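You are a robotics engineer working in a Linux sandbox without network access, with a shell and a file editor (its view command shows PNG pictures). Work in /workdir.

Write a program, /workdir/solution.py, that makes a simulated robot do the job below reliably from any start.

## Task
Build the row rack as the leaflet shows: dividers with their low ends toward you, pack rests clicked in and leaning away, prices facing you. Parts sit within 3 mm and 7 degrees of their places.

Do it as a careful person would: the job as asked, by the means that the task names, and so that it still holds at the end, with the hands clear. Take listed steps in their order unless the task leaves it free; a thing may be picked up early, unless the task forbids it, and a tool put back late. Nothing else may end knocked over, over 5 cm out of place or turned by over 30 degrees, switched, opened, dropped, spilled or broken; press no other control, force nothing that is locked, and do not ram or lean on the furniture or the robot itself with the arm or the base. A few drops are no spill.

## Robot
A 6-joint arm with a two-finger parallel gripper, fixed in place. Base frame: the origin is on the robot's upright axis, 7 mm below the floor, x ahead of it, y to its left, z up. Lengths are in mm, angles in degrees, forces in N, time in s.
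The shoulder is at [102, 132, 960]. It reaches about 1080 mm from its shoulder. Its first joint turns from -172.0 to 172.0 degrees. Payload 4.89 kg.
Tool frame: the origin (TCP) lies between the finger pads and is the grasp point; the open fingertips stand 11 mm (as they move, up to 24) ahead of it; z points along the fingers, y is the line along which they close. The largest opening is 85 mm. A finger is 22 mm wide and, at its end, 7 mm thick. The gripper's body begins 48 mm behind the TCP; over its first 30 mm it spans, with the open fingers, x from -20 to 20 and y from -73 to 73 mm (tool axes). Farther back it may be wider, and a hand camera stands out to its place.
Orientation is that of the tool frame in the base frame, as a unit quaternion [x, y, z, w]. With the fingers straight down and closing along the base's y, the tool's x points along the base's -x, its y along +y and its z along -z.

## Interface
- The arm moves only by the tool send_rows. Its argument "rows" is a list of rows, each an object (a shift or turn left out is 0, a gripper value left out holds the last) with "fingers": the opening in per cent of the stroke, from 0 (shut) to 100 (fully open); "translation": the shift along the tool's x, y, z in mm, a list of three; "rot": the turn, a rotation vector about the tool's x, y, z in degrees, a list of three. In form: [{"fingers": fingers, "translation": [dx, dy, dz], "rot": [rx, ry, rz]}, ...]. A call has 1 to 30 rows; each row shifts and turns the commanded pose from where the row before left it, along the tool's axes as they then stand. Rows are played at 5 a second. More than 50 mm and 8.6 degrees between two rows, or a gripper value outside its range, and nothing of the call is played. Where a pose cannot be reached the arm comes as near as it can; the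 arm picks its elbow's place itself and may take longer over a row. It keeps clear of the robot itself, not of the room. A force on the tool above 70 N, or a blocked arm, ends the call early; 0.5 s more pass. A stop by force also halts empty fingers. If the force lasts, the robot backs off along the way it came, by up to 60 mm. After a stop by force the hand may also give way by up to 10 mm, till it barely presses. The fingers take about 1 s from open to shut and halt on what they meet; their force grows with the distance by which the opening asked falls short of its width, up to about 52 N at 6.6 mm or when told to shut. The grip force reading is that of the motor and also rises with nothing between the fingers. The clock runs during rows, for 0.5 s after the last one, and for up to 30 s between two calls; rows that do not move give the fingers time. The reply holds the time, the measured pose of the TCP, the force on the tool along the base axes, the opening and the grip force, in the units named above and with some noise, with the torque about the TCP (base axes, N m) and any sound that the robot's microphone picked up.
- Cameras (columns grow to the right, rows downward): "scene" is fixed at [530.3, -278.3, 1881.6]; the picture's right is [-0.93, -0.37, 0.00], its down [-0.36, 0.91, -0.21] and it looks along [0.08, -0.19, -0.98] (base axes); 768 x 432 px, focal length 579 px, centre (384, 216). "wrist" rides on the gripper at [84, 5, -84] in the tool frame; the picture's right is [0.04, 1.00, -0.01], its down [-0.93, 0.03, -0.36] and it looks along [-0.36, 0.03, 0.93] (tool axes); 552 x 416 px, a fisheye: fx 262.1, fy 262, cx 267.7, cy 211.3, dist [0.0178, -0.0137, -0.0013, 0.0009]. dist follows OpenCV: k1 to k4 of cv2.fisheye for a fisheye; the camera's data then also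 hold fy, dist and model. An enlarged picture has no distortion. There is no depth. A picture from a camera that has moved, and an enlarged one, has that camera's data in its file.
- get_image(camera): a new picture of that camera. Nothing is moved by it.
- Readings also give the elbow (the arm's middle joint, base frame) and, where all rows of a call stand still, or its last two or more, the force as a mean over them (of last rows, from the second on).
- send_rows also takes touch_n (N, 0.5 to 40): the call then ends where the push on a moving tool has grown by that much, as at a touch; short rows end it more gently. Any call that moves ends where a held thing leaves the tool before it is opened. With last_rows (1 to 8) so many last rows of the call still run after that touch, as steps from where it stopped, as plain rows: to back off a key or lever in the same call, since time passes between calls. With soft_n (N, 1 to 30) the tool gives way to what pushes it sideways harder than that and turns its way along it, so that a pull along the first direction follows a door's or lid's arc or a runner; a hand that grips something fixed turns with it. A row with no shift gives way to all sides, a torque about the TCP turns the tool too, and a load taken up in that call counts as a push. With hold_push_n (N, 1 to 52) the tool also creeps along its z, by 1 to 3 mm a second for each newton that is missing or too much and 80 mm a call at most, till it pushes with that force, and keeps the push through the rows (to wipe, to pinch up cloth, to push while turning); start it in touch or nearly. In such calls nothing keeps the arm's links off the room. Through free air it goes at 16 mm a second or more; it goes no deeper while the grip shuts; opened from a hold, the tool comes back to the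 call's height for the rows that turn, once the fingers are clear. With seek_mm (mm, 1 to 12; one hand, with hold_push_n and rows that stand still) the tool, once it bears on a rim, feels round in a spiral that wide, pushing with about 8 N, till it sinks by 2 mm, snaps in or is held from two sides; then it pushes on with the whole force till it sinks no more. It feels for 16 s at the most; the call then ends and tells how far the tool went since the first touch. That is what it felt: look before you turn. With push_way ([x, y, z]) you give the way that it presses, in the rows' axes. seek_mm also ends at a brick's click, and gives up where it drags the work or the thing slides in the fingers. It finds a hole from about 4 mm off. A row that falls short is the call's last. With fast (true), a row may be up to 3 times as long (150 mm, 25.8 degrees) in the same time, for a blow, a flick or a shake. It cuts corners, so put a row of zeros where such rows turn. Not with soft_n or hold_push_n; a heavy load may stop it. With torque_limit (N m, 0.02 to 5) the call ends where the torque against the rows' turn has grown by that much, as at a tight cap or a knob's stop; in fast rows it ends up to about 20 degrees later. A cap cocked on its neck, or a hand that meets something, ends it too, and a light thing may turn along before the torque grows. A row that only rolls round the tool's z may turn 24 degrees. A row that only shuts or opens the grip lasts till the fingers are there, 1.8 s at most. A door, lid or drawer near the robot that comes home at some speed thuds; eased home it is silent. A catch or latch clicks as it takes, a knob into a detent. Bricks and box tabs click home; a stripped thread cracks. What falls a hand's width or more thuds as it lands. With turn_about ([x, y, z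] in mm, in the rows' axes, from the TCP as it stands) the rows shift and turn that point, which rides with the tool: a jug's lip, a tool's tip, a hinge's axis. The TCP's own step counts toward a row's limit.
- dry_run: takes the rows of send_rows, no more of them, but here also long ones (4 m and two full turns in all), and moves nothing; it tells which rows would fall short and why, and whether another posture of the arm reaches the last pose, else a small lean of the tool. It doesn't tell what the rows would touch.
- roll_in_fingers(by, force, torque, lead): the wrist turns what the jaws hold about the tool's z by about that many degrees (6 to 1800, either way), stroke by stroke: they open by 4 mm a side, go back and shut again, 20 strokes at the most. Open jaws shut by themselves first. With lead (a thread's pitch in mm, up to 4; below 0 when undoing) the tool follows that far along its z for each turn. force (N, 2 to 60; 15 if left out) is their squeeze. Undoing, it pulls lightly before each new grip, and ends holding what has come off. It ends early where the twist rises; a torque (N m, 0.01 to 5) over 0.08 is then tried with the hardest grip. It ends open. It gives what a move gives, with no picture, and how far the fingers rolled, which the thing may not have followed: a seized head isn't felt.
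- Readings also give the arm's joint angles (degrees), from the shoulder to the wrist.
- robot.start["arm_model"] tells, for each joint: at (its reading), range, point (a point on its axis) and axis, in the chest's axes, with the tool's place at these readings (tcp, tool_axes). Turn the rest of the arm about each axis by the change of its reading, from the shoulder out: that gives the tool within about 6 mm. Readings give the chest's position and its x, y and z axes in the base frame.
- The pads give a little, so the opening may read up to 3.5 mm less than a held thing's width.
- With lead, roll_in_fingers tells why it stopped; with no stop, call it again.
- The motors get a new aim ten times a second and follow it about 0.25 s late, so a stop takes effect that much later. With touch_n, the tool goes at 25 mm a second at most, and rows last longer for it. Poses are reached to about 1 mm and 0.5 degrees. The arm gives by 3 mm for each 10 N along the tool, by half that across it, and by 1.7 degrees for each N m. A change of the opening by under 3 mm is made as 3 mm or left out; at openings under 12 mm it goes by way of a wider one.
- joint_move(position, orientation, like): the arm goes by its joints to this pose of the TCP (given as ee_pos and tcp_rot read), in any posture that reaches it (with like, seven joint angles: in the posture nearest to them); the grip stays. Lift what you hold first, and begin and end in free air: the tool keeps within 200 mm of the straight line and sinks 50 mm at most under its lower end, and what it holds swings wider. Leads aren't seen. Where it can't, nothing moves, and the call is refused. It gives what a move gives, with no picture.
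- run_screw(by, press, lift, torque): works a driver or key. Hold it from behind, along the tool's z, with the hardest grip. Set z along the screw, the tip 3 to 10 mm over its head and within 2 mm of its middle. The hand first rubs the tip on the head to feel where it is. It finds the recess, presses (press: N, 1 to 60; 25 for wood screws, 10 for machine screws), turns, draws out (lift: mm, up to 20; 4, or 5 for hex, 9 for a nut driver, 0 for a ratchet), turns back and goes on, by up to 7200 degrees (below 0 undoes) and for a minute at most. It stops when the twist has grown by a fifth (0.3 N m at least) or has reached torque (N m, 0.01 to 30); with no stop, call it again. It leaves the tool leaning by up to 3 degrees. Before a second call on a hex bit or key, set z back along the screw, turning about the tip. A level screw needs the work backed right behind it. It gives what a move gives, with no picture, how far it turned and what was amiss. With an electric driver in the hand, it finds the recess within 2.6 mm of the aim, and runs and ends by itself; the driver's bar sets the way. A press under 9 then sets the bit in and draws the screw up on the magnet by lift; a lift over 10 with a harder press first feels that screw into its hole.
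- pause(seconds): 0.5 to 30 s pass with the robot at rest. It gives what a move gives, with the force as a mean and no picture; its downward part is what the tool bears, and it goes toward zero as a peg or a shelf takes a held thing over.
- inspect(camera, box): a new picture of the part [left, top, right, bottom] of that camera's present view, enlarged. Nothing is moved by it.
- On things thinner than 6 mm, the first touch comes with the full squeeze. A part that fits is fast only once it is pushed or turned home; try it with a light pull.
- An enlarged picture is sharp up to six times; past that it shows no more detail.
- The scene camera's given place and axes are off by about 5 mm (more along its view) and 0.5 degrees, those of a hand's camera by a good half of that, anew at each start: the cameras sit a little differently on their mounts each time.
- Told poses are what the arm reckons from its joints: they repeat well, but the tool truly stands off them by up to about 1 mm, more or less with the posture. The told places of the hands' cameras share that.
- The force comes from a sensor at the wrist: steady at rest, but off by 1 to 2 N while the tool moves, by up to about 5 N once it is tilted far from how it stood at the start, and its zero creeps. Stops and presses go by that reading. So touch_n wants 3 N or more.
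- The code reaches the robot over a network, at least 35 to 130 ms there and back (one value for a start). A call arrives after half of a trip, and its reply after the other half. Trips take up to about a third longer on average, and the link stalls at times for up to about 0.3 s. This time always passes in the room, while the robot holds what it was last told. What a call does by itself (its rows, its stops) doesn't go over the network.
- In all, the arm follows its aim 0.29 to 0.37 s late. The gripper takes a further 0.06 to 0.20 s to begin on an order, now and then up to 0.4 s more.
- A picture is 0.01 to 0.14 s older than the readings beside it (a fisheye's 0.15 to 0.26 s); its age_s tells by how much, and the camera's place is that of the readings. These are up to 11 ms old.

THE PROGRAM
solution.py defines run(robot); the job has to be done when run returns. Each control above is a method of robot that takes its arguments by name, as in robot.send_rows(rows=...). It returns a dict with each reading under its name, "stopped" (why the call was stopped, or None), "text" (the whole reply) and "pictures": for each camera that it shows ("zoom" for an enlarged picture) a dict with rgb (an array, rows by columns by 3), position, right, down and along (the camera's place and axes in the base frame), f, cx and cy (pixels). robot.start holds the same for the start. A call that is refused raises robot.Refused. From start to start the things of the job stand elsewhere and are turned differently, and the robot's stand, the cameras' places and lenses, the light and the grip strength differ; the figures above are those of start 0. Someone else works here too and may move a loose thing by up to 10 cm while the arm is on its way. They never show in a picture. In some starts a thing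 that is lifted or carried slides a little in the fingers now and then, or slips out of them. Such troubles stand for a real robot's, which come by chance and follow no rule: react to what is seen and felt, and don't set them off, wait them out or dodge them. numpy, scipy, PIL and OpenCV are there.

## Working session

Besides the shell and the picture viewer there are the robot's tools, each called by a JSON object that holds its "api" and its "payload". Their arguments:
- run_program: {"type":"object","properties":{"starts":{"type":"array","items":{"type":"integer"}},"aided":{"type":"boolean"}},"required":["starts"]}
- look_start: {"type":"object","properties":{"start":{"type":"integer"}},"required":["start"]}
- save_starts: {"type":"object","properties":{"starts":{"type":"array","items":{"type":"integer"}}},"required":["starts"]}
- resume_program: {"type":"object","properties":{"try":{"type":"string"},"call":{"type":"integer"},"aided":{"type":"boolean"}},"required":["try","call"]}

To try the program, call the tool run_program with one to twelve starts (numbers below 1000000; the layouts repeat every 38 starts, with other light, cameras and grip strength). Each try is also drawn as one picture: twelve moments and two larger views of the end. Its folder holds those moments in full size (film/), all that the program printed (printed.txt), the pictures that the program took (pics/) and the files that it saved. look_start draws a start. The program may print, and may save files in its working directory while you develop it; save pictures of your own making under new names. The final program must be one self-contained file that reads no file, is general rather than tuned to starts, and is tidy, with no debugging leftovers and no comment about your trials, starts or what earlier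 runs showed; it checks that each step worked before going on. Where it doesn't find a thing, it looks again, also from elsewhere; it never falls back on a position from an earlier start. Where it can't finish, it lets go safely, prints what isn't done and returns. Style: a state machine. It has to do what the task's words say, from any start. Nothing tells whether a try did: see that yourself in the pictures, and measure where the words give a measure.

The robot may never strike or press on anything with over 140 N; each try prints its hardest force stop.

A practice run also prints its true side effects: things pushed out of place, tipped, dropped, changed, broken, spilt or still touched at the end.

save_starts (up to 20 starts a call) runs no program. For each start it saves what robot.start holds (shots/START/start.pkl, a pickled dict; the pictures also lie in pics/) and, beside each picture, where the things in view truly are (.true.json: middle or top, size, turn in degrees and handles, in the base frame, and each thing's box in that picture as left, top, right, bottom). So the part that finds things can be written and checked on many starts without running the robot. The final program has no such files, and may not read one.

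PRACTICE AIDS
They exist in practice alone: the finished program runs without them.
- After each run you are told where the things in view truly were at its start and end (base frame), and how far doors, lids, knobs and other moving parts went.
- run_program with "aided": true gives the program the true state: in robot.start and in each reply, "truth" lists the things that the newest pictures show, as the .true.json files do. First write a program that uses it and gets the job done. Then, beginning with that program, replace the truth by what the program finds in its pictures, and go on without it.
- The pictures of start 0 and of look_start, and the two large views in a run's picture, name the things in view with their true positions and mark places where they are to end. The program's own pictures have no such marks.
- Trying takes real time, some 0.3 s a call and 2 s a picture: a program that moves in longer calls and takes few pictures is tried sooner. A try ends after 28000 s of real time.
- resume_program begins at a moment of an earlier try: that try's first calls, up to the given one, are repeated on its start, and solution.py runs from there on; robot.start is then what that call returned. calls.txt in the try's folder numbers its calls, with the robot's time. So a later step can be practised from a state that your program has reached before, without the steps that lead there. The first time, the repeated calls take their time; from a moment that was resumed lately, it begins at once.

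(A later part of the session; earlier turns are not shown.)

View /tmp/m.png

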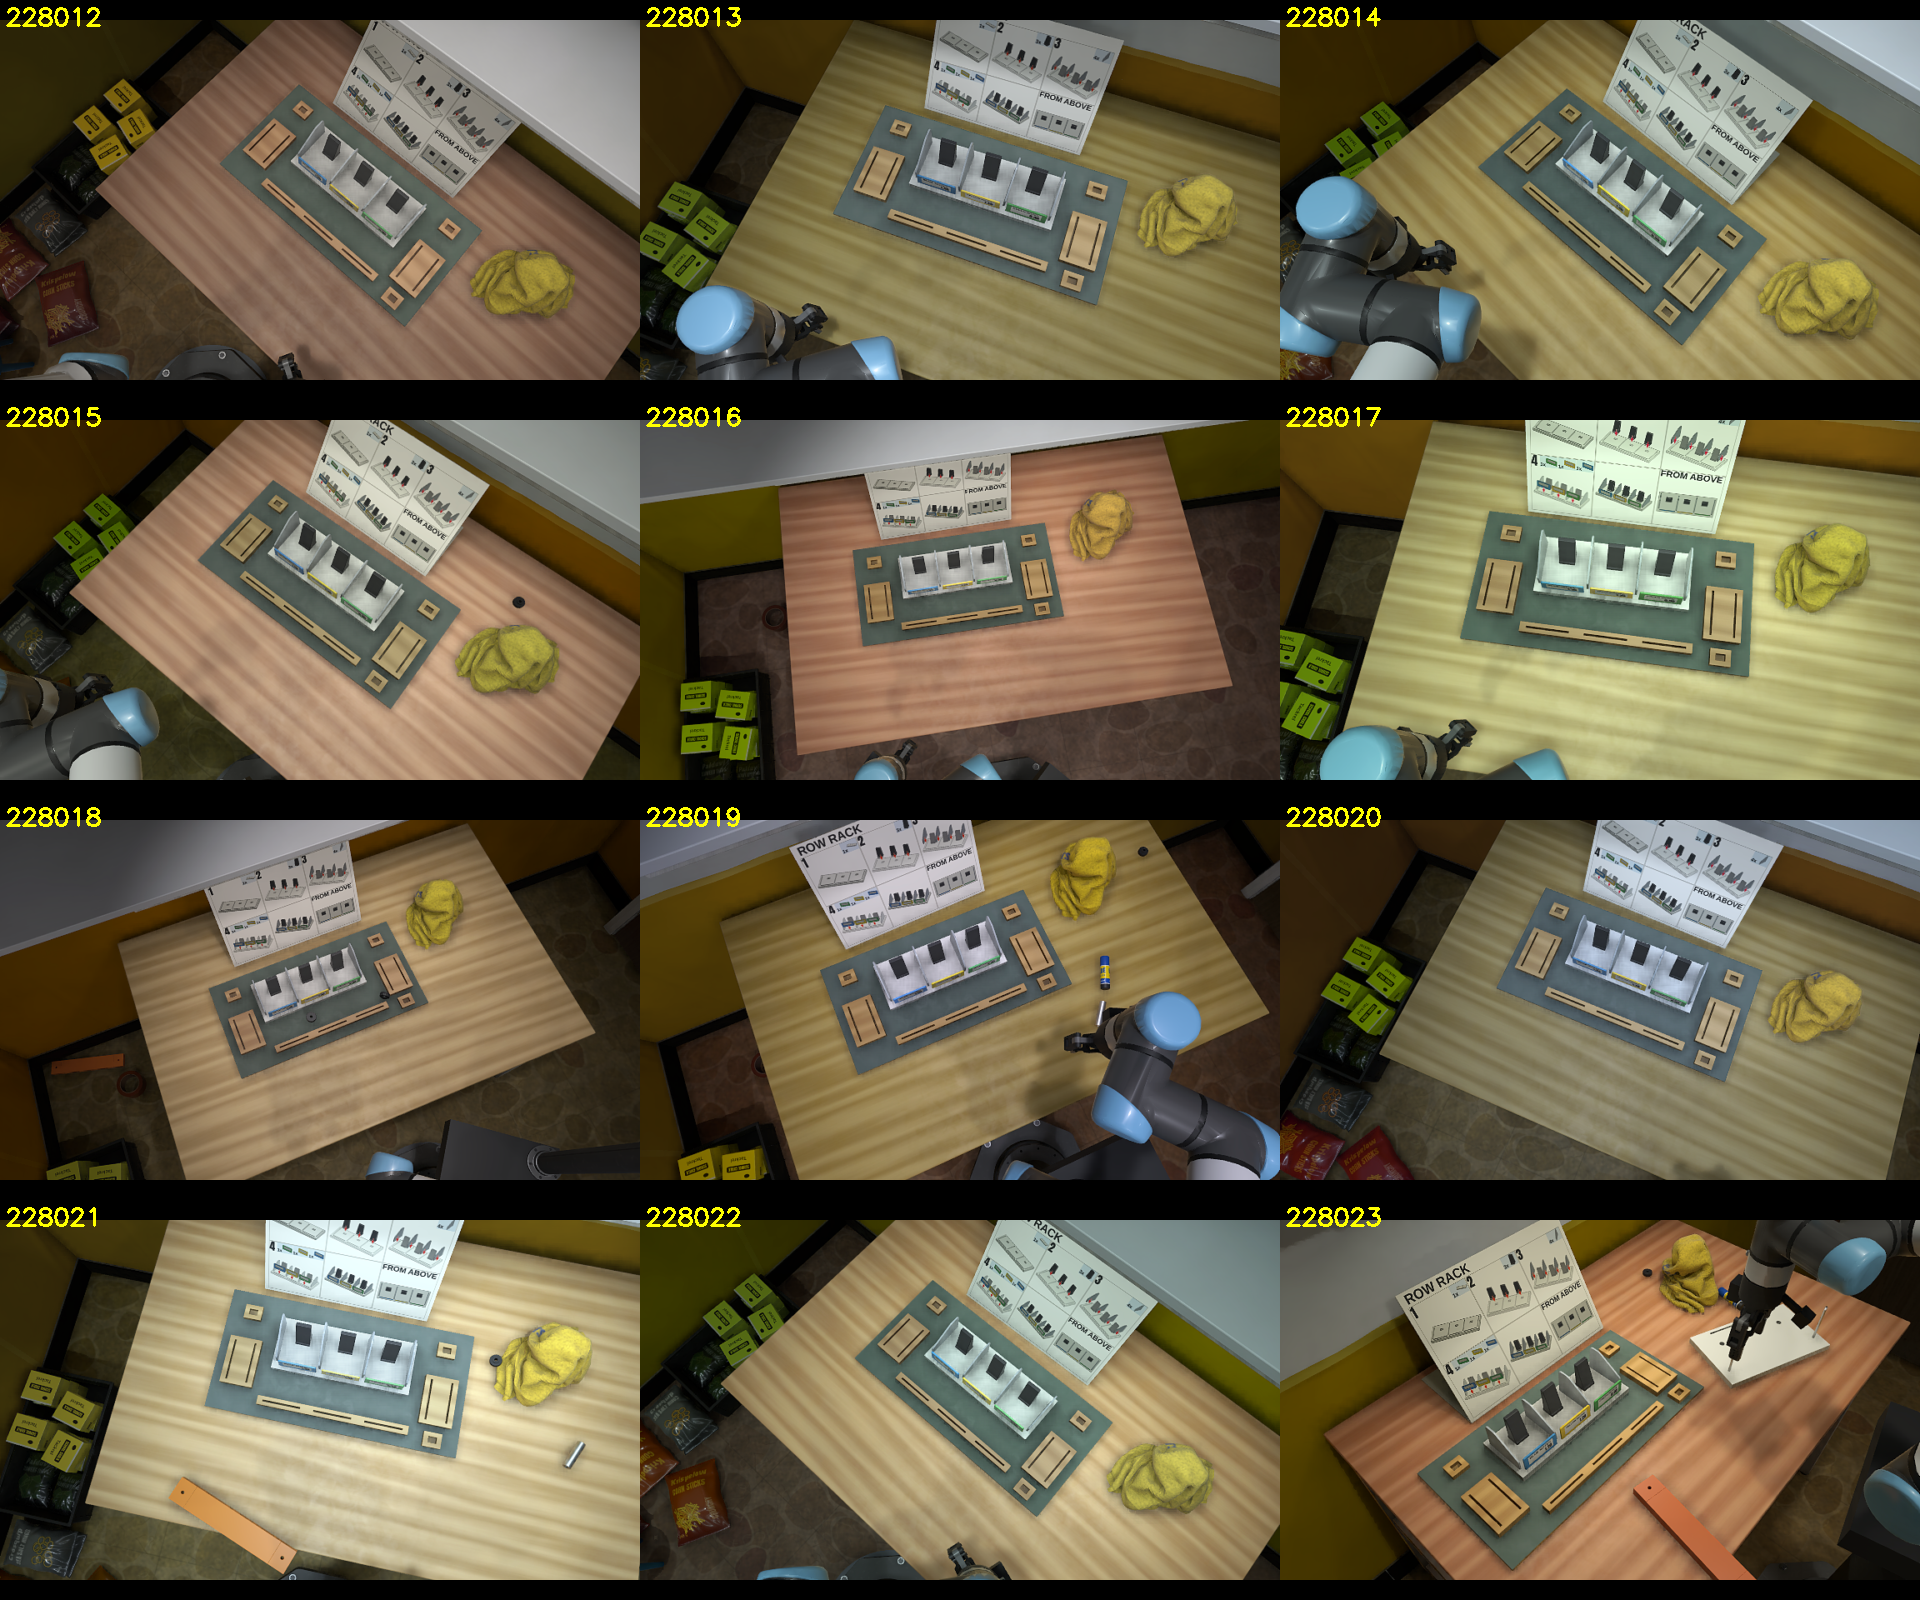

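{"api": "run_program", "payload": {"starts": [228025,228026,228027,228028,228029,228030,228031,228032,228033,228034,228035,228036]}}

```text
start 228025: the program ran to its end; ended at 953 s after 636 calls; force stops 0; side effects: none; picture: runs/055_start228025/film.png
truly, at the start (base frame, mm): row divider middle [841.0, -46.0, 786.0], turned 142.0 degrees; row divider middle [811.0, -83.0, 786.0], turned -38.0 degrees; row divider middle [551.0, -410.0, 786.0], turned -38.0 degrees; row divider middle [522.0, -448.0, 786.0], turned 142.0 degrees; price fence middle [704.0, -114.0, 769.0], turned 54.0 degrees; price fence middle [544.0, -290.0, 772.0], turned 52.0 degrees; price fence middle [618.0, -197.0, 772.0], turned 52.0 degrees; pack rest middle [1027.0, -140.0, 745.0], turned 143.0 degrees; pack rest middle [597.0, -493.0, 761.0], turned 115.0 degrees; pack rest middle [371.0, -365.0, 745.0], turned -98.0 degrees
truly, at the end (base frame, mm): row divider middle [822.0, -168.0, 789.0], turned -38.0 degrees; row divider middle [760.0, -249.0, 789.0], turned -38.0 degrees; row divider middle [638.0, -408.0, 789.0], turned -38.0 degrees; row divider middle [699.0, -328.0, 789.0], turned -38.0 degrees; price fence middle [748.0, -174.0, 776.0], turned -128.0 degrees; price fence middle [686.0, -254.0, 776.0], turned -128.0 degrees; price fence middle [624.0, -334.0, 776.0], turned -128.0 degrees; pack rest middle [742.0, -297.0, 794.0], turned -127.0 degrees; pack rest middle [804.0, -218.0, 794.0], turned -128.0 degrees; pack rest middle [681.0, -377.0, 794.0], turned -128.0 degrees
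The rack is built.

start 228026: the program ran to its end; ended at 1062 s after 685 calls; force stops 0; side effects: none; picture: runs/055_start228026/film.png
truly, at the start (base frame, mm): row divider middle [838.0, -198.0, 793.0], turned 143.0 degrees; row divider middle [809.0, -236.0, 793.0], turned 143.0 degrees; row divider middle [560.0, -572.0, 793.0], turned 143.0 degrees; row divider middle [531.0, -610.0, 793.0], turned 143.0 degrees; price fence middle [620.0, -356.0, 779.0], turned 53.0 degrees; price fence middle [534.0, -449.0, 776.0], turned 52.0 degrees; price fence middle [703.0, -267.0, 776.0], turned 51.0 degrees; pack rest middle [1015.0, -267.0, 758.0], turned 85.0 degrees; pack rest middle [638.0, -713.0, 761.0], turned 65.0 degrees; pack rest middle [383.0, -568.0, 753.0], turned 43.0 degrees
truly, at the end (base frame, mm): row divider middle [827.0, -319.0, 796.0], turned -36.0 degrees; row divider middle [767.0, -400.0, 796.0], turned -36.0 degrees; row divider middle [648.0, -563.0, 797.0], turned -36.0 degrees; row divider middle [708.0, -482.0, 796.0], turned -36.0 degrees; price fence middle [752.0, -328.0, 783.0], turned -126.0 degrees; price fence middle [691.0, -409.0, 783.0], turned -126.0 degrees; price fence middle [633.0, -491.0, 783.0], turned -126.0 degrees; pack rest middle [808.0, -370.0, 801.0], turned -126.0 degrees; pack rest middle [749.0, -451.0, 801.0], turned -126.0 degrees; pack rest middle [689.0, -533.0, 801.0], turned -126.0 degrees
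The rack is built.

start 228027: the program ran to its end; ended at 427 s after 485 calls; force stops 0; side effects: none; picture: runs/055_start228027/film.png
truly, at the start (base frame, mm): row divider middle [685.0, 392.0, 779.0], turned 172.0 degrees; row divider middle [678.0, 345.0, 779.0], turned 172.0 degrees; row divider middle [624.0, -70.0, 779.0], turned 172.0 degrees; row divider middle [617.0, -118.0, 779.0], turned 172.0 degrees; price fence middle [571.0, 148.0, 765.0], turned 82.0 degrees; price fence middle [586.0, 266.0, 765.0], turned 82.0 degrees; price fence middle [555.0, 30.0, 765.0], turned 82.0 degrees; pack rest middle [773.0, 319.0, 753.0], turned -145.0 degrees; pack rest middle [684.0, -186.0, 739.0], turned 85.0 degrees; pack rest middle [493.0, -163.0, 739.0], turned 45.0 degrees; yellow t-shirt middle [734.0, -330.0, 769.0], its own corners (two of the hem, then the upper outer ends) [[652.0, -309.0, 733.0], [744.0, -303.0, 733.0], [737.0, -432.0, 733.0], [686.0, -248.0, 733.0]], the middle of its top edge [812.0, -409.0, 739.0], 17% lying open
truly, at the end (base frame, mm): row divider middle [685.0, 392.0, 779.0], turned 172.0 degrees; row divider middle [678.0, 345.0, 779.0], turned 172.0 degrees; row divider middle [624.0, -70.0, 779.0], turned 172.0 degrees; row divider middle [617.0, -118.0, 779.0], turned 172.0 degrees; price fence middle [571.0, 148.0, 765.0], turned 82.0 degrees; price fence middle [586.0, 266.0, 765.0], turned 82.0 degrees; price fence middle [555.0, 30.0, 765.0], turned 82.0 degrees; pack rest middle [773.0, 319.0, 753.0], turned -145.0 degrees; pack rest middle [684.0, -186.0, 739.0], turned 85.0 degrees; pack rest middle [493.0, -163.0, 739.0], turned 45.0 degrees; row rack parts board middle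 [679.0, 133.0, 744.0], turned -98.0 degrees
STOCK: the colours on the leaflet can't be told apart
STOCK: the colours on the leaflet can't be told apart
STOCK: the colours on the leaflet can't be told apart
Not fitted: any part

start 228028: the program ran to its end; ended at 1236 s after 813 calls; force stops 0; side effects: none; picture: runs/055_start228028/film.png
truly, at the start (base frame, mm): row divider middle [516.0, 570.0, 777.0], turned -168.0 degrees; row divider middle [535.0, 509.0, 774.0], turned -167.0 degrees; row divider middle [608.0, 116.0, 777.0], turned -168.0 degrees; row divider middle [618.0, 70.0, 777.0], turned -168.0 degrees; price fence middle [488.0, 304.0, 763.0], turned 102.0 degrees; price fence middle [464.0, 420.0, 763.0], turned -78.0 degrees; price fence middle [528.0, 174.0, 760.0], turned -80.0 degrees; pack rest middle [607.0, 666.0, 737.0], turned -95.0 degrees; pack rest middle [693.0, 84.0, 745.0], turned -179.0 degrees; pack rest middle [479.0, 78.0, 741.0], turned 11.0 degrees; row rack parts board middle [594.0, 325.0, 742.0], turned -78.0 degrees
truly, at the end (base frame, mm): row divider middle [599.0, 474.0, 781.0], turned 12.0 degrees; row divider middle [620.0, 377.0, 781.0], turned 12.0 degrees; row divider middle [661.0, 181.0, 781.0], turned 12.0 degrees; row divider middle [640.0, 281.0, 781.0], turned 12.0 degrees; price fence middle [555.0, 415.0, 767.0], turned -78.0 degrees; price fence middle [576.0, 317.0, 767.0], turned -78.0 degrees; price fence middle [597.0, 219.0, 767.0], turned -78.0 degrees; pack rest middle [665.0, 233.0, 785.0], turned -78.0 degrees; pack rest middle [644.0, 331.0, 785.0], turned -78.0 degrees; pack rest middle [624.0, 429.0, 785.0], turned -78.0 degrees; row rack parts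 board middle [595.0, 325.0, 742.0], turned -78.0 degrees; row rack base middle [626.0, 327.0, 747.0], turned -78.0 degrees
PUT: the part slipped out of the fingers
PUT: as the part sits in the fingers, the wrist would meet the table
PUT: as the part sits in the fingers, the wrist would meet the table
PUT: the fence did not go in
The rack is built.

start 228029: the program ran to its end; ended at 1019 s after 687 calls; force stops 0; side effects: none; picture: runs/055_start228029/film.png
truly, at the start (base frame, mm): row divider middle [712.0, -122.0, 781.0], turned -34.0 degrees; row divider middle [686.0, -162.0, 781.0], turned 146.0 degrees; row divider middle [453.0, -507.0, 781.0], turned 146.0 degrees; row divider middle [426.0, -546.0, 781.0], turned 146.0 degrees; price fence middle [479.0, -288.0, 765.0], turned 46.0 degrees; price fence middle [436.0, -387.0, 767.0], turned 56.0 degrees; price fence middle [569.0, -191.0, 767.0], turned 56.0 degrees; pack rest middle [851.0, -168.0, 748.0], turned -32.0 degrees; pack rest middle [699.0, -415.0, 750.0], turned 147.0 degrees; pack rest middle [308.0, -497.0, 746.0], turned 153.0 degrees; row rack parts board middle [593.0, -350.0, 747.0], turned -124.0 degrees; row rack base middle [620.0, -369.0, 751.0], turned -124.0 degrees
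truly, at the end (base frame, mm): row divider middle [707.0, -247.0, 785.0], turned -35.0 degrees; row divider middle [593.0, -411.0, 785.0], turned -34.0 degrees; row divider middle [535.0, -495.0, 785.0], turned -34.0 degrees; row divider middle [650.0, -329.0, 785.0], turned -34.0 degrees; price fence middle [633.0, -257.0, 771.0], turned -124.0 degrees; price fence middle [576.0, -340.0, 771.0], turned -124.0 degrees; price fence middle [519.0, -422.0, 771.0], turned -124.0 degrees; pack rest middle [634.0, -379.0, 789.0], turned -124.0 degrees; pack rest middle [691.0, -297.0, 789.0], turned -124.0 degrees; pack rest middle [577.0, -462.0, 789.0], turned -124.0 degrees; row rack parts board middle [593.0, -350.0, 747.0], turned -124.0 degrees
PUT: the fence did not go in
The rack is built.

start 228030: the program ran to its end; ended at 1830 s after 1022 calls; force stops 0; side effects: none; picture: runs/055_start228030/film.png
truly, at the start (base frame, mm): row divider middle [659.0, 468.0, 785.0], turned -2.0 degrees; row divider middle [657.0, 419.0, 785.0], turned -2.0 degrees; row divider middle [639.0, -14.0, 785.0], turned -2.0 degrees; row divider middle [637.0, -64.0, 785.0], turned -2.0 degrees; price fence middle [565.0, 206.0, 771.0], turned -92.0 degrees; price fence middle [560.0, 83.0, 771.0], turned -92.0 degrees; price fence middle [569.0, 329.0, 771.0], turned -92.0 degrees; pack rest middle [791.0, 381.0, 752.0], turned -122.0 degrees; pack rest middle [731.0, -16.0, 752.0], turned 171.0 degrees; pack rest middle [533.0, -107.0, 749.0], turned 77.0 degrees; stand pillar middle [581.0, 36.0, 754.0], turned -176.0 degrees; thumb nut middle [603.0, -137.0, 744.0], turned -49.0 degrees; row rack parts board middle [678.0, 201.0, 749.0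], turned -92.0 degrees; row rack base middle [712.0, 200.0, 754.0], turned -92.0 degrees; row rack leaflet middle [945.0, 36.0, 865.0], turned -91.0 degrees; thumb nut middle [897.0, -227.0, 750.0], turned -66.0 degrees
truly, at the end (base frame, mm): row divider middle [717.0, 356.0, 789.0], turned -1.0 degrees; row divider middle [714.0, 250.0, 789.0], turned -1.0 degrees; row divider middle [710.0, 43.0, 789.0], turned -1.0 degrees; row divider middle [712.0, 149.0, 789.0], turned -1.0 degrees; price fence middle [658.0, 305.0, 775.0], turned -91.0 degrees; price fence middle [656.0, 201.0, 775.0], turned -91.0 degrees; price fence middle [654.0, 96.0, 775.0], turned -91.0 degrees; pack rest middle [727.0, 95.0, 794.0], turned -91.0 degrees; pack rest middle [729.0, 199.0, 794.0], turned -91.0 degrees; pack rest middle [731.0, 304.0, 794.0], turned -91.0 degrees
PUT: the pack rest did not go in
PUT: the fence did not go in
PUT: the part slipped out of the fingers
The rack is built.

start 228031: the program ran to its end; ended at 1004 s after 662 calls; force stops 0; side effects: none; picture: runs/055_start228031/film.png
truly, at the start (base frame, mm): row divider middle [580.0, 489.0, 780.0], turned -176.0 degrees; row divider middle [584.0, 442.0, 780.0], turned -176.0 degrees; row divider middle [613.0, 25.0, 780.0], turned -176.0 degrees; row divider middle [617.0, -23.0, 780.0], turned -176.0 degrees; price fence middle [498.0, 228.0, 764.0], turned 97.0 degrees; price fence middle [526.0, 109.0, 766.0], turned 94.0 degrees; price fence middle [510.0, 346.0, 766.0], turned 94.0 degrees; pack rest middle [684.0, 435.0, 755.0], turned -120.0 degrees; pack rest middle [754.0, -37.0, 749.0], turned 98.0 degrees; pack rest middle [471.0, -42.0, 740.0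], turned -169.0 degrees; yellow t-shirt middle [773.0, -207.0, 770.0], its own corners (two of the hem, then the upper outer ends) [[689.0, -203.0, 735.0], [778.0, -179.0, 735.0], [796.0, -307.0, 734.0], [710.0, -137.0, 735.0]], the middle of its top edge [865.0, -270.0, 740.0], 17% lying open
truly, at the end (base frame, mm): row divider middle [657.0, 386.0, 784.0], turned 3.0 degrees; row divider middle [662.0, 287.0, 784.0], turned 3.0 degrees; row divider middle [673.0, 84.0, 784.0], turned 3.0 degrees; row divider middle [668.0, 189.0, 784.0], turned 3.0 degrees; price fence middle [604.0, 335.0, 770.0], turned -87.0 degrees; price fence middle [611.0, 234.0, 770.0], turned -87.0 degrees; price fence middle [615.0, 133.0, 770.0], turned -87.0 degrees; pack rest middle [674.0, 339.0, 788.0], turned -87.0 degrees; pack rest middle [680.0, 238.0, 788.0], turned -87.0 degrees; pack rest middle [685.0, 137.0, 788.0], turned -86.0 degrees
The rack is built.

start 228032: the program ran to its end; ended at 1818 s after 1035 calls; force stops 0; side effects: none; picture: runs/055_start228032/film.png
truly, at the start (base frame, mm): row divider middle [797.0, -60.0, 779.0], turned 141.0 degrees; row divider middle [768.0, -96.0, 779.0], turned 141.0 degrees; row divider middle [512.0, -414.0, 779.0], turned 141.0 degrees; row divider middle [483.0, -450.0, 779.0], turned 141.0 degrees; price fence middle [579.0, -205.0, 766.0], turned 51.0 degrees; price fence middle [506.0, -295.0, 766.0], turned 51.0 degrees; price fence middle [652.0, -115.0, 766.0], turned 51.0 degrees; pack rest middle [931.0, -77.0, 740.0], turned -115.0 degrees; pack rest middle [536.0, -510.0, 748.0], turned -36.0 degrees; pack rest middle [339.0, -326.0, 740.0], turned -96.0 degrees
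truly, at the end (base frame, mm): row divider middle [782.0, -179.0, 783.0], turned -39.0 degrees; row divider middle [719.0, -257.0, 783.0], turned -39.0 degrees; row divider middle [597.0, -407.0, 783.0], turned -39.0 degrees; row divider middle [659.0, -333.0, 783.0], turned -39.0 degrees; price fence middle [528.0, -341.0, 743.0], turned 61.0 degrees; price fence middle [648.0, -261.0, 769.0], turned -129.0 degrees; price fence middle [586.0, -336.0, 769.0], turned -129.0 degrees; pack rest middle [639.0, -380.0, 787.0], turned -129.0 degrees; pack rest middle [763.0, -227.0, 787.0], turned -129.0 degrees; pack rest middle [701.0, -304.0, 787.0], turned -128.0 degrees; row rack parts board middle [662.0, -272.0, 745.0], turned -129.0 degrees; row rack base middle [687.0, -292.0, 750.0], turned -129.0 degrees; yellow t-shirt middle [468.0, -696.0, 770.0], its own corners (two of the hem, then the upper outer ends) [[409.0, -635.0, 735.0], [490.0, -679.0, 735.0], [417.0, -785.0, 734.0], [469.0, -601.0, 734.0]], the middle of its top edge [493.0, -805.0, 740.0], 17% lying open
PUT: the part slipped out of the fingers
PUT: the part slipped out of the fingers
PUT: the part slipped out of the fingers
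TAKE: the pack rest is no longer where it was
PUT: the part slipped out of the fingers
PUT: the part slipped out of the fingers
PLAN: there is no way to take the fence home
PLAN: there is no way to take the fence home
PLAN: there is no way to take the fence home
PLAN: there is no way to take the fence home
PLAN: there is no way to take the fence home
Not fitted: fence

start 228033: the program ran to its end; ended at 1102 s after 734 calls; force stops 0; side effects: none; picture: runs/055_start228033/film.png
truly, at the start (base frame, mm): row divider middle [862.0, -137.0, 776.0], turned 141.0 degrees; row divider middle [832.0, -174.0, 776.0], turned 141.0 degrees; row divider middle [574.0, -492.0, 776.0], turned 141.0 degrees; row divider middle [545.0, -528.0, 776.0], turned -39.0 degrees; price fence middle [707.0, -182.0, 760.0], turned 51.0 degrees; price fence middle [559.0, -363.0, 760.0], turned 52.0 degrees; price fence middle [642.0, -283.0, 763.0], turned 51.0 degrees; pack rest middle [1039.0, -177.0, 737.0], turned 58.0 degrees; pack rest middle [568.0, -626.0, 737.0], turned -130.0 degrees; pack rest middle [414.0, -510.0, 737.0], turned 18.0 degrees
truly, at the end (base frame, mm): row divider middle [847.0, -258.0, 780.0], turned -39.0 degrees; row divider middle [783.0, -337.0, 780.0], turned -39.0 degrees; row divider middle [660.0, -488.0, 780.0], turned -39.0 degrees; row divider middle [723.0, -411.0, 780.0], turned -39.0 degrees; price fence middle [773.0, -262.0, 766.0], turned -129.0 degrees; price fence middle [711.0, -339.0, 766.0], turned -129.0 degrees; price fence middle [650.0, -416.0, 766.0], turned -129.0 degrees; pack rest middle [702.0, -459.0, 784.0], turned -129.0 degrees; pack rest middle [765.0, -383.0, 784.0], turned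 -129.0 degrees; pack rest middle [827.0, -306.0, 784.0], turned -129.0 degrees
PUT: the part slipped out of the fingers
The rack is built.

start 228034: the program ran to its end; ended at 953 s after 659 calls; force stops 0; side effects: none; picture: runs/055_start228034/film.png
truly, at the start (base frame, mm): row divider middle [713.0, -128.0, 793.0], turned 144.0 degrees; row divider middle [685.0, -167.0, 793.0], turned -36.0 degrees; row divider middle [436.0, -514.0, 793.0], turned -35.0 degrees; row divider middle [407.0, -554.0, 793.0], turned 144.0 degrees; price fence middle [493.0, -293.0, 779.0], turned 54.0 degrees; price fence middle [564.0, -194.0, 779.0], turned -126.0 degrees; price fence middle [422.0, -391.0, 779.0], turned -126.0 degrees; pack rest middle [813.0, -278.0, 759.0], turned -120.0 degrees; pack rest middle [476.0, -637.0, 761.0], turned 45.0 degrees; pack rest middle [273.0, -421.0, 752.0], turned -65.0 degrees
truly, at the end (base frame, mm): row divider middle [704.0, -254.0, 797.0], turned -36.0 degrees; row divider middle [645.0, -338.0, 797.0], turned -36.0 degrees; row divider middle [525.0, -505.0, 797.0], turned -36.0 degrees; row divider middle [584.0, -421.0, 797.0], turned -36.0 degrees; price fence middle [629.0, -264.0, 783.0], turned -126.0 degrees; price fence middle [569.0, -348.0, 783.0], turned -125.0 degrees; price fence middle [509.0, -431.0, 783.0], turned -125.0 degrees; pack rest middle [627.0, -389.0, 801.0], turned -126.0 degrees; pack rest middle [567.0, -473.0, 801.0], turned -125.0 degrees; pack rest middle [687.0, -305.0, 801.0], turned -126.0 degrees
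The rack is built.

start 228035: the program ran to its end; ended at 1381 s after 805 calls; force stops 0; side effects: none; picture: runs/055_start228035/film.png
truly, at the start (base frame, mm): row divider middle [693.0, 374.0, 786.0], turned -180.0 degrees; row divider middle [693.0, 327.0, 786.0], turned -180.0 degrees; row divider middle [694.0, -83.0, 786.0], turned -180.0 degrees; row divider middle [694.0, -129.0, 786.0], turned -180.0 degrees; price fence middle [614.0, 122.0, 772.0], turned 90.0 degrees; price fence middle [614.0, 239.0, 772.0], turned -90.0 degrees; price fence middle [614.0, 6.0, 772.0], turned -90.0 degrees; pack rest middle [797.0, 421.0, 752.0], turned -172.0 degrees; pack rest middle [845.0, -179.0, 751.0], turned -1.0 degrees; pack rest middle [650.0, -198.0, 746.0], turned 88.0 degrees; glue shelf middle [389.0, -184.0, 750.0], turned -46.0 degrees; row rack parts board middle [721.0, 122.0, 752.0], turned -90.0 degrees; row rack base middle [754.0, 122.0, 756.0], turned -90.0 degrees
truly, at the end (base frame, mm): row divider middle [760.0, 269.0, 789.0], turned -2.0 degrees; row divider middle [758.0, 169.0, 789.0], turned -1.0 degrees; row divider middle [753.0, -31.0, 789.0], turned -2.0 degrees; row divider middle [756.0, 70.0, 789.0], turned -2.0 degrees; price fence middle [706.0, 220.0, 776.0], turned -92.0 degrees; price fence middle [703.0, 120.0, 776.0], turned -92.0 degrees; price fence middle [700.0, 22.0, 776.0], turned -91.0 degrees; pack rest middle [772.0, 119.0, 794.0], turned -91.0 degrees; pack rest middle [769.0, 20.0, 794.0], turned -91.0 degrees; pack rest middle [774.0, 217.0, 794.0], turned -92.0 degrees; row rack parts board middle [722.0, 122.0, 752.0], turned -90.0 degrees
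PUT: the part slipped out of the fingers
The rack is built.

start 228036: the program ran to its end; ended at 1072 s after 718 calls; force stops 0; side effects: none; picture: runs/055_start228036/film.png
truly, at the start (base frame, mm): row divider middle [818.0, -242.0, 783.0], turned -51.0 degrees; row divider middle [781.0, -271.0, 783.0], turned 129.0 degrees; row divider middle [463.0, -533.0, 783.0], turned 129.0 degrees; row divider middle [427.0, -563.0, 783.0], turned 129.0 degrees; price fence middle [572.0, -341.0, 770.0], turned 39.0 degrees; price fence middle [662.0, -266.0, 770.0], turned 39.0 degrees; price fence middle [481.0, -415.0, 770.0], turned 39.0 degrees; pack rest middle [941.0, -374.0, 749.0], turned 27.0 degrees; pack rest middle [523.0, -708.0, 751.0], turned 44.0 degrees; pack rest middle [304.0, -476.0, 748.0], turned 23.0 degrees
truly, at the end (base frame, mm): row divider middle [775.0, -358.0, 787.0], turned -51.0 degrees; row divider middle [698.0, -422.0, 787.0], turned -51.0 degrees; row divider middle [546.0, -547.0, 787.0], turned -51.0 degrees; row divider middle [622.0, -483.0, 787.0], turned -51.0 degrees; price fence middle [703.0, -347.0, 773.0], turned -141.0 degrees; price fence middle [627.0, -410.0, 773.0], turned -140.0 degrees; price fence middle [550.0, -472.0, 773.0], turned -141.0 degrees; pack rest middle [747.0, -400.0, 791.0], turned -141.0 degrees; pack rest middle [594.0, -526.0, 791.0], turned -141.0 degrees; pack rest middle [671.0, -463.0, 791.0], turned -141.0 degrees
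PUT: the part slipped out of the fingers
The rack is built.
```

```bash
cd /workdir; cat src/60_survey.py; ls runs/055_start228027 runs/055_start228027/pics | head -80 | tr '\n' ' '; ls runs/055_start228032/pics/*.png | wc -l; cat dev/p.py
```

```text
# --------------------------------------------------------------------------- the base, the board and the cameras

LEVEL = (6, 6, 3, 0.05, 0.05, 2)   # freedom of a thing that lies flat
WRIST_PLAY, SCENE_PLAY = (3, 3, 5, 0.4, 0.4, 0.4), (5, 5, 10, 0.5, 0.5, 0.5)
OPEN_PADS = Shape([[(across * x, side * (STROKE / 2 + y), z) for across in (-1, 1) for y in (0, 6.75)
                    for x, z in ((9.25, 10), (10.75, 1.25), (10.75, -26.5))] for side in (-1, 1)], spacing=2.0)


def onto_level(view, uv, height):
    rays = view.rays(uv)
    return view.eye + rays * ((height - view.eye[2]) / rays[..., 2:])


def spot_base(view, builder):
    """The pose of the base, a white oblong with slots, in a scene picture, as if its scale were 1; or None."""
    shape = base_shape(1.0)
    length, width = np.ptp(shape.corners, axis=0)[:2]
    grey = cv2.morphologyEx(view.rgb.min(axis=2), cv2.MORPH_CLOSE, np.ones((5, 5)))
    grey = cv2.morphologyEx(grey, cv2.MORPH_OPEN, cv2.getStructuringElement(cv2.MORPH_ELLIPSE, (15, 15)))
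    guesses = []
    for level in range(70, 250, 15):
        for contour in cv2.findContours(np.uint8(grey > level), cv2.RETR_LIST, cv2.CHAIN_APPROX_SIMPLE)[0]:
            if not 2000 < cv2.contourArea(contour) < 40000:
                continue
            flat = np.float32((onto_level(view, contour[:, 0], view.eye[2] - 1000) - view.eye)[:, :2])
            centre, sides, angle = cv2.minAreaRect(flat)
            oblong = abs(min(sides) / max(sides) * length / width - 1) < 0.15
            if oblong and cv2.contourArea(flat) > 0.85 * sides[0] * sides[1]:
                T = shift(*view.eye + np.array([*centre, -1000]) * length / max(sides))
                T = T @ turn(Z * (angle if sides[0] > sides[1] else angle + 90))
                guesses.append(T if T[:3, 1] @ (T[:3, 3] - builder) > 0 else T @ turn(Z * 180))
    fits = [refine([view], shape, T, (30, 30, 30, 0.1, 0.1, 3), (6, 4, 3, 2), white=True) for T in guesses]
    scores = [support([view], shape, T, white=True) for T in fits]
    return fits[np.argmax(scores)] if fits and max(scores) > 0.45 else None


def sight_base(view, shape, near, radius):
    """The base's edge points (at scale 1) and their pixels, from a fit to this view alone; None without a match."""
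    guesses = [shift(*farther * (near[:3, 3] - view.eye)) @ near @ turn(Z * yaw)
               for farther in np.linspace(-1, 1, 21) * radius / 350 for yaw in (-1.5, 0, 1.5)]
    fits = [refine([view], shape, T, (9, 9, 9, 2, 2, 2), (6, 4, 3, 2, 1.5, 1, 0.7), white=True)
            for _, T in search([view], shape, brightness, guesses, disc(radius, 2.5), 2.5, keep=5, count=180)]
    scores = [support([view], shape, T, white=True) for T in fits]
    if max(scores) < 0.73:
        return None
    chosen, _, uv, _ = outline_in(view, shape, fits[np.argmax(scores)], ())
    return view, shape.points[chosen] / shape.scale, uv


def sight_pads(view):
    """The edge points of the open fingers' pads and their pixels in a wrist picture; None without a match."""
    tool, view.in_front, view.spheres = view.in_front[0].T, [], np.zeros((0, 3))
    fits = [refine([view], OPEN_PADS, tool @ shift(*off), (3, 3, 3, 0.01, 0.01, 0.01), (3, 2, 1.5, 1, 0.7, 0.5))
            for off in grid((-4, 0, 4), [0], range(-9, 10, 3))]
    scores = [support([view], OPEN_PADS, T, slack=0.3) for T in fits]
    if max(scores) < 0.68:
        return None
    chosen, _, uv, _ = outline_in(view, OPEN_PADS, fits[np.argmax(scores)], ())
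    return view, apply(tool, OPEN_PADS.points[chosen]), uv


def calibrate(eyes, sightings, pads, base):
    """Fits the base's pose and scale together with the way both cameras sit."""
    wrist, scene = eyes.mounts["wrist"], eyes.mounts["scene"]
    base, sigma = levelled(base), np.array((50, 50, 50, 2, 2, 5, 0.04, *WRIST_PLAY, *SCENE_PLAY))

    def misses(x):
        rows = [x / sigma]
        placed = [(view, apply(base @ twist(x), points * (1 + x[6])), uv)
                  for view, points, uv in filter(None, sightings)]
        for view, points, uv in (*placed, *filter(None, pads)):
            camera = view.told @ twist(x[7:13] if view.mount is wrist else x[13:])
            rows.append(0.4 * (view.project(points, camera) - uv).ravel() / view.magnification(points.mean(axis=0)))
        return np.concatenate(rows)

    best = least_squares(misses, np.zeros(len(sigma)), x_scale=sigma).x
    if misses(best).std() > 0.25:
        raise Trouble("the pictures of the base do not agree")
    wrist[:], scene[:] = best[7:13], best[13:]
    return base @ twist(best), 1 + best[6]


def place_board(world, views):
    """Finds the board round about the base, which need not lie square or flat on it."""
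    board = world.board
    guesses = [board.T @ shift(z=z) @ turn(Z * yaw) for z in (0, -4, -8, -12, -16) for yaw in range(-6, 7)]
    fits = [refine(views, board.shape, T, LEVEL, (4, 3, 2, 1.5, 1), [world.base])
            for _, T in search(views, board.shape, anything, guesses, disc(24, 3), 3, [world.base], 2, 180)]
    board.T = max(fits, key=lambda T: support(views, board.shape, T, [world.base]))


def from_above(world, point, distance, yaw, lean=0):
    """A tool pose with the wrist camera about that far from a point, on the builder's side of the fingers."""
    return pose(world.board.T[:3, :3], point) @ turn(Z * yaw) @ frame(-Y, -Z) @ turn(-Y * lean) @ shift(z=85 - distance)


def survey(mover, eyes, first_yaw):
    """Finds the base and the board, and calibrates the cameras on the base."""
    base = spot_base(eyes.whole_scene(), mover.kinematics.origin)
    if base is None:
        raise Trouble("the base is not to be seen")
    world = mover.world = World(base, 1.0)
    views = [eyes.zoom("scene", world.base.corners)]
    sightings, pads = [sight_base(views[0], world.base.shape, base, 10)], []
    for yaw, lean, distance in ((0, 18, 320), (80, 0, 280), (-10, 36, 260), (-90, 18, 280)):
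        middle, doubt = world.base.middle, 20 if any(sightings[1:]) else 55
        mover.look_at(middle, distance, like=from_above(world, middle, distance, first_yaw + yaw, lean))
        views.append(eyes.zoom("wrist", world.base.corners, doubt))
        sightings = [sighting or sight_base(view, world.base.shape, world.base.T, doubt)
                     for sighting, view in itertools.zip_longest(sightings, views)]
        pads.append(sight_pads(eyes.zoom("wrist", apply(mover.arm.tool, OPEN_PADS.corners), 6)))
        world = mover.world = World(*calibrate(eyes, sightings, pads, world.base.T))
    if not sightings[0] or sightings.count(None) > 1:
        raise Trouble("too few pictures show the base")
    white = apply(world.base.T, grid(range(-140, 141, 7), range(-35, 51, 7), [0]))
    for tint in eyes.tints.values():
        rgb = np.vstack([view.colours(white[view.shows(white)]) for view in views if view.tint is tint])
        rgb = rgb[rgb.max(axis=1) <= max(245, np.percentile(rgb.max(axis=1), 30))]
        tint *= np.median(rgb / rgb.mean(axis=1, keepdims=True).clip(1), axis=0)
    place_board(world, views)
    return world, views
runs/055_start228027: calls.txt film film.png pics printed.txt solution.py  runs/055_start228027/pics: 000_scene.json 000_scene.png 000_wrist.json 000_wrist.png 003_scene.json 003_scene.png 004_zoom.json 004_zoom.png 007_zoom.json 007_zoom.png 008_zoom.json 008_zoom.png 012_zoom.json 012_zoom.png 013_zoom.json 013_zoom.png 018_zoom.json 018_zoom.png 019_zoom.json 019_zoom.png 023_zoom.json 023_zoom.png 024_zoom.json 024_zoom.png 028_zoom.json 028_zoom.png 031_zoom.json 031_zoom.png 034_zoom.json 034_zoom.png 038_zoom.json 038_zoom.png 041_zoom.json 041_zoom.png 044_zoom.json 044_zoom.png 048_zoom.json 048_zoom.png 051_zoom.json 051_zoom.png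 054_zoom.json 054_zoom.png 058_zoom.json 058_zoom.png 061_zoom.json 061_zoom.png 064_zoom.json 064_zoom.png 068_zoom.json 068_zoom.png 071_zoom.json 071_zoom.png 074_zoom.json 074_zoom.png 078_zoom.json 078_zoom.png 081_zoom.json 081_zoom.png 084_zoom.json 084_zoom.png 088_zoom.json 088_zoom.png 091_zoom.json 091_zoom.png 094_zoom.json 094_zoom.png 098_zoom.json 098_zoom.png 101_zoom.json 101_zoom.png 104_zoom.json 284
# p.py run "call numbers" cols : the simulator's own copies of the pictures
exec(open('/workdir/dev/lib.py').read())
d=glob.glob(f'/workdir/runs/{sys.argv[1]}*')[0];ims=[]
for i in eval(sys.argv[2]):
    f=glob.glob(f'{d}/pics/{i:03d}_*.png')
    if not f: continue
    im=cv2.imread(f[0]);s=float(sys.argv[4]) if len(sys.argv)>4 else 330
    im=cv2.resize(im,None,fx=s/im.shape[1],fy=s/im.shape[1],interpolation=cv2.INTER_AREA);cv2.putText(im,str(i),(3,18),0,.6,(0,255,255),2);ims.append(im)
mont(ims,'/tmp/m.png',int(sys.argv[3]))
```

```bash
cd /workdir && cat src/65_find.py; sed -n '/^def overviews/,$p' src/66_clutter.py
```

```text
# --------------------------------------------------------------------------- finding the leaflet and the parts

SEEN, SURE = 0.5, 0.68   # shares of its edges that show where a part may be, and where it surely is
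BASELINE = 35.0          # between pictures that are compared for heights
COARSE, FINE = (5, 4, 3, 2, 1.5, 1), (2, 2, 1.5, 1)

Match = collections.namedtuple("Match", "score T views", defaults=(0.0, None, ()))
Relief = collections.namedtuple("Relief", "view points")


def scene_tiles(mover, eyes):
    """Sharp pictures of the whole table from the scene camera, with the arm out of the way."""
    mover.park()
    return [eyes.zoom("scene", apply(mover.world.board.T, block(x, y, 540, 320, [TABLE_TOP])))
            for x in (-200, 340) for y in (-250, 70)]


def relief_round(mover, eyes, spot):
    """A wide wrist picture round a spot, with the points in space that two more from a little aside bring out."""
    here, triple = mover.arm.aim, [eyes.zoom("wrist", spot + disc(300, 100))]
    for aside in BASELINE * mover.world.board.T[:3, :2].T:
        goals = np.array([shift(*aside) @ here, shift(*-aside) @ here])
        mover.travel(goals[np.argsort(-mover.kinematics.solve(goals)[1])])
        triple.append(eyes.zoom("wrist", spot + disc(300, 100)))
    return Relief(triple[0], triangulate(mover.world, *triple))


def overviews(mover, eyes, yaw):
    """Reliefs that together show all of the table more than once."""
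    world, reliefs = mover.world, []
    for row, y in enumerate((-300, -130, 40)):
        for x in range(-300, 501, 200)[::(-1) ** row]:
            spot = world.on_board(x, y, MAT_TOP)[:3, 3]
            with contextlib.suppress(Stuck):
                mover.look_at(spot, 330, like=from_above(world, spot, 330, yaw))
                reliefs.append(relief_round(mover, eyes, spot))
    if len(reliefs) < 9:
        raise Stuck("too little of the table can be looked at")
    return reliefs


def place_leaflet(world, views):
    """Finds the leaflet: the stretch of paper that leans somewhere behind the board."""
    stand, along = world.on_board(*LEAFLET_FOOT) @ turn(X * LEAFLET_SLOPE), np.arange(-500, 500, 2)
    strip = apply(stand, grid(along, range(25, 45, 4), [0]))
    paper = np.cumsum(resemblance(views, paperiness, strip).reshape(len(along), -1).mean(axis=1) - 0.45)
    right = np.argmax(paper - np.minimum.accumulate(paper))
    left, right = along[np.argmin(paper[:right + 1])], along[right]
    size, T = (right - left) / LEAFLET_SIZE[0], stand @ shift((left + right) / 2)
    if not 0.75 < size < 1.3:
        raise Trouble("the leaflet is not to be seen")
    sheet, cameras = leaflet_shape(LEAFLET_SIZE[0], size, 2), [view.camera for view in views]
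    x = fit(views, sheet, lambda v: (T @ twist(v) @ np.diag([*[1 + v[6]] * 3, 1]), cameras),
            (10, 10, 10, 0.3, 0.3, 0.3, 0.03), (20, 16, 12, 9, 6, 4, 3), white=True)
    world.leaflet = Thing(leaflet_shape(LEAFLET_SIZE[0], size * (1 + x[6])), T @ twist(x))


def read_leaflet(world, views):
    """The colours of the fences that the leaflet draws, from left to right."""
    sheet, colours = world.leaflet, []
    to_paper = -34 * sheet.T[:3, 1]
    for spots in DRAWN_FENCES:
        patches = [apply(sheet.T, sheet.shape.scale * (grid(range(-11, 12), range(-8, 9), [0]) + at)) for at in spots]
        inks = [chroma(view.colours(patch)) - chroma(view.colours(patch + to_paper)).mean()
                for view in views for patch in patches if view.shows(np.vstack([patch, patch + to_paper])).all()]
        colours.append(median_chroma([np.average(ink, weights=np.abs(ink) ** 2 + 1e-9) for ink in inks]))
    if min(map(abs, colours)) < 0.03 or min(abs(np.angle(a / b)) for a, b in itertools.combinations(colours, 2)) < 0.5:
        raise Trouble("the colours on the leaflet can't be told apart")
    return colours


def backdrops(world, views):
    """The colours of the holders' wood and of the table."""
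    holders = np.vstack([grid((-9, 9), range(-50, 51, 10), [-1]) + (*at, 0) for at in DIVIDER_HOLDERS])
    table, colours = grid(range(-300, 301, 30), range(-340, -219, 30), [TABLE_TOP]), []
    for points in (apply(world.board.T, world.scale * spots) for spots in (holders, table)):
        tones = np.concatenate([chroma(view.colours(points[view.shows(points)])) for view in views])
        colours.append(median_chroma(tones[np.abs(tones) > 0.18]))
    return colours


def best_of(matches):
    return max(matches, key=lambda match: match.score, default=Match())


def collides(world, part, points):
    """Whether points of a part reach through the table or the leaflet's drawings, or lie where another part is."""
    distances = {other: other.shape.distance(apply(inverse(other.T), points)) for other in world.things(part)}
    taken = any(distance.clip(0).mean() < 4 for other, distance in distances.items() if other in world.parts)
    heights = points[:, 2] - world.board.T[2, 3]
    return taken or heights.mean() < TABLE_TOP - 6 or np.any((distances[world.leaflet] < -6) & (heights > 15))


def best_match(views, world, part, guesses):
    """How well the pictures bear out the best of some guesses at a part's pose, and that pose made exact."""
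    shape, others = part.shape, world.things(part)
    inner = 0.8 * shape.points[::4] + 0.2 * shape.points.mean(axis=0)

    def match(T, reaches):
        near = clearest(views, apply(T, shape.middle), 7)
        T = refine(near, shape, T, (5, 5, 5, 8, 8, 8), reaches, others)
        if collides(world, part, apply(T, inner)):
            return Match(0.0, T, near)
        coloured = ramp(resemblance(near, part.likeness, apply(T, inner), others).mean(), 0, 0.35)
        if part.kind.name != "fence":   # in the shade, grey takes on the colour of what is near
            coloured = max(coloured, 0.88)
        shares = [view.shows(apply(T, part.kind.bulk[::3]) + Z, others).mean() for view in near]
        twice_in_sight = ramp(sorted([0, 0, *shares])[-2], 0.2, 0.5)
        return Match(support(near, shape, T, others) * coloured * twice_in_sight, T, near)

    best = best_of(match(T, reaches) for T in guesses for reaches in (COARSE, FINE))
    for _ in range(2):
        if 0.3 < best.score < 0.88:   # the fit may have caught an edge next to the right one
            sights = [unit(apply(best.T, shape.middle) - view.eye) for view in best.views[:3]]
            steps = np.vstack([2.5 * best.T[:3, :3].T, 4 * np.array(sights)])
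            best = best_of([best, *(match(shift(*step) @ best.T, FINE) for step in (*steps, *-steps))])
    return best


def standing_guesses(views, world, part, spots, yaws):
    """The likeliest upright poses of a plate round about some spots of the board."""
    poses = [world.on_board(0, 0, MAT_TOP + 1.5) @ turn(Z * yaw) for yaw in yaws]
    offsets = world.scale * spots @ world.board.T[:3, :3].T
    views = clearest(views, poses[0][:3, 3] + offsets.mean(axis=0), 10)
    return [T for _, T in search(views, part.shape, part.likeness, poses, offsets, 2, world.things(part), 4)]


def likely_spots(views, world, part, points, count):
    """The middles of those clusters of raised points that are coloured most like a part."""
    points = points[np.unique(np.round(points / 4), axis=0, return_index=True)[1]]
    weights, spots = 0.05 + resemblance(views, part.likeness, points, world.things(part)), []
    near = KDTree(points).query_ball_point(points, part.shape.radius)
    while len(spots) < count and weights.any():
        cluster = max(near, key=lambda members: weights[members].sum())
        spots.append(np.average(points[cluster], axis=0, weights=weights[cluster]))
        weights[cluster] = 0
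    return spots


def lying_guesses(views, world, part, spots, rises):
    """The likeliest poses of a part that lies about some spots, on the ground there or raised off it."""
    offsets = (world.ground(spots) + np.outer(rises, Z)[:, None]).reshape(-1, 3)
    lying = [turn(Z * yaw) @ T for yaw in range(0, 360, 8) for T in part.kind.lying]
    hits = [hit for some in np.array_split(offsets, len(offsets) // 12000 + 1)
            for hit in search(views, part.shape, part.likeness, lying, some, 3, world.things(part), 8)]
    return [T for _, T in sorted(hits, key=lambda hit: -hit[0])[:8]]


def bands(views, world, part, T):
    """The colours across the front of a fence at pose T, and which of them show, in each picture that faces it."""
    band = apply(T, world.scale * grid(range(-29, 30), [-PLATE / 2], range(20, 26))).reshape(59, -1, 3)
    facing = [view for view in views if unit(part.middle - view.eye) @ T[:3, 1] > 0.2]
    return [(view.colours(band), view.shows(band, world.things(part))) for view in facing]


def label_evidence(fronts):
    """How much more a fence's front shows printed and white than blank and coloured."""
    total = 0.0
    for rgb, shown in fronts:
        tone = np.log(rgb.mean(axis=-1) + 12)
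        printed = ramp(np.mean(np.abs(tone[2:] - tone[:-2]) * (shown[2:] & shown[:-2])), 0.035, 0.09)
        total += np.mean(shown * (2 * printed + ramp(np.abs(chroma(rgb)), 0.25, 0.1) - 1.35))
    return total


def figure_evidence(fronts):
    """How much more print a fence's label shows on its right than on its left."""
    total = 0.0
    for rgb, shown in fronts:
        strokes = np.abs(rgb[2:] - rgb[:-2])
        left, right = strokes[:17].mean(), strokes[-17:].mean()
        total += ramp(shown.mean(), 0.85, 1) * (right - left) / (right + left + 1)
    return total


def turn_by_price(views, world, part):
    """Settles which way round and up a fence is: the white label is on its front, the price on the label's right."""
    round_about, upended = half_turn(Z, part.shape.middle), half_turn(Y, part.shape.middle)
    front, back = (label_evidence(bands(views, world, part, T)) for T in (part.T, part.T @ round_about))
    if front - back + 0.5 * part.price_seen < 0:
        part.T = part.T @ round_about
    upright = figure_evidence(bands(views, world, part, part.T))
    if upright < -0.5:
        part.T = part.T @ upended
    part.price_seen |= abs(upright) > 0.5


def take_stock(views, world, raised):
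    """Looks for each part where such parts are laid out; those that aren't seen there keep no pose."""
    def adopt(part, guesses):
        match = best_match(views, world, part, guesses)
        part.T = match.T if match.score > SEEN else None

    rests, dividers, fences = (list(same) for _, same in itertools.groupby(world.parts, lambda part: part.kind))
    for part, at in zip(dividers, DIVIDER_HOLDERS):
        in_slot = [world.on_board(*at, HOLDER_FLOOR) @ turn(Z * yaw) @ turn(X * lean)
                   for yaw in (-90, 90) for lean in (-4, 0, 4)]
        spots = grid(range(-30, 31, 2), range(-24, 25, 2), [0]) + (*at, 0)
        adopt(part, in_slot + standing_guesses(views, world, part, spots, [*range(-111, -68, 3), *range(69, 112, 3)]))
    for part in fences:
        adopt(part, standing_guesses(views, world, part, grid(range(-170, 171, 2), range(-190, -100, 2), [0]),
                                     range(-24, 25, 3)))
    spots = likely_spots(views, world, rests[0], unexplained(world, raised), 6)
    found = [best_match(views, world, rests[0], lying_guesses(clearest(views, spot, 5), world, rests[0],
                                                              spot + disc(30, 3), (-4, 0, 4, 9, 14))) for spot in spots]
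    for part in rests:
        adopt(part, [match.T for match in found if match.score > SEEN])
```

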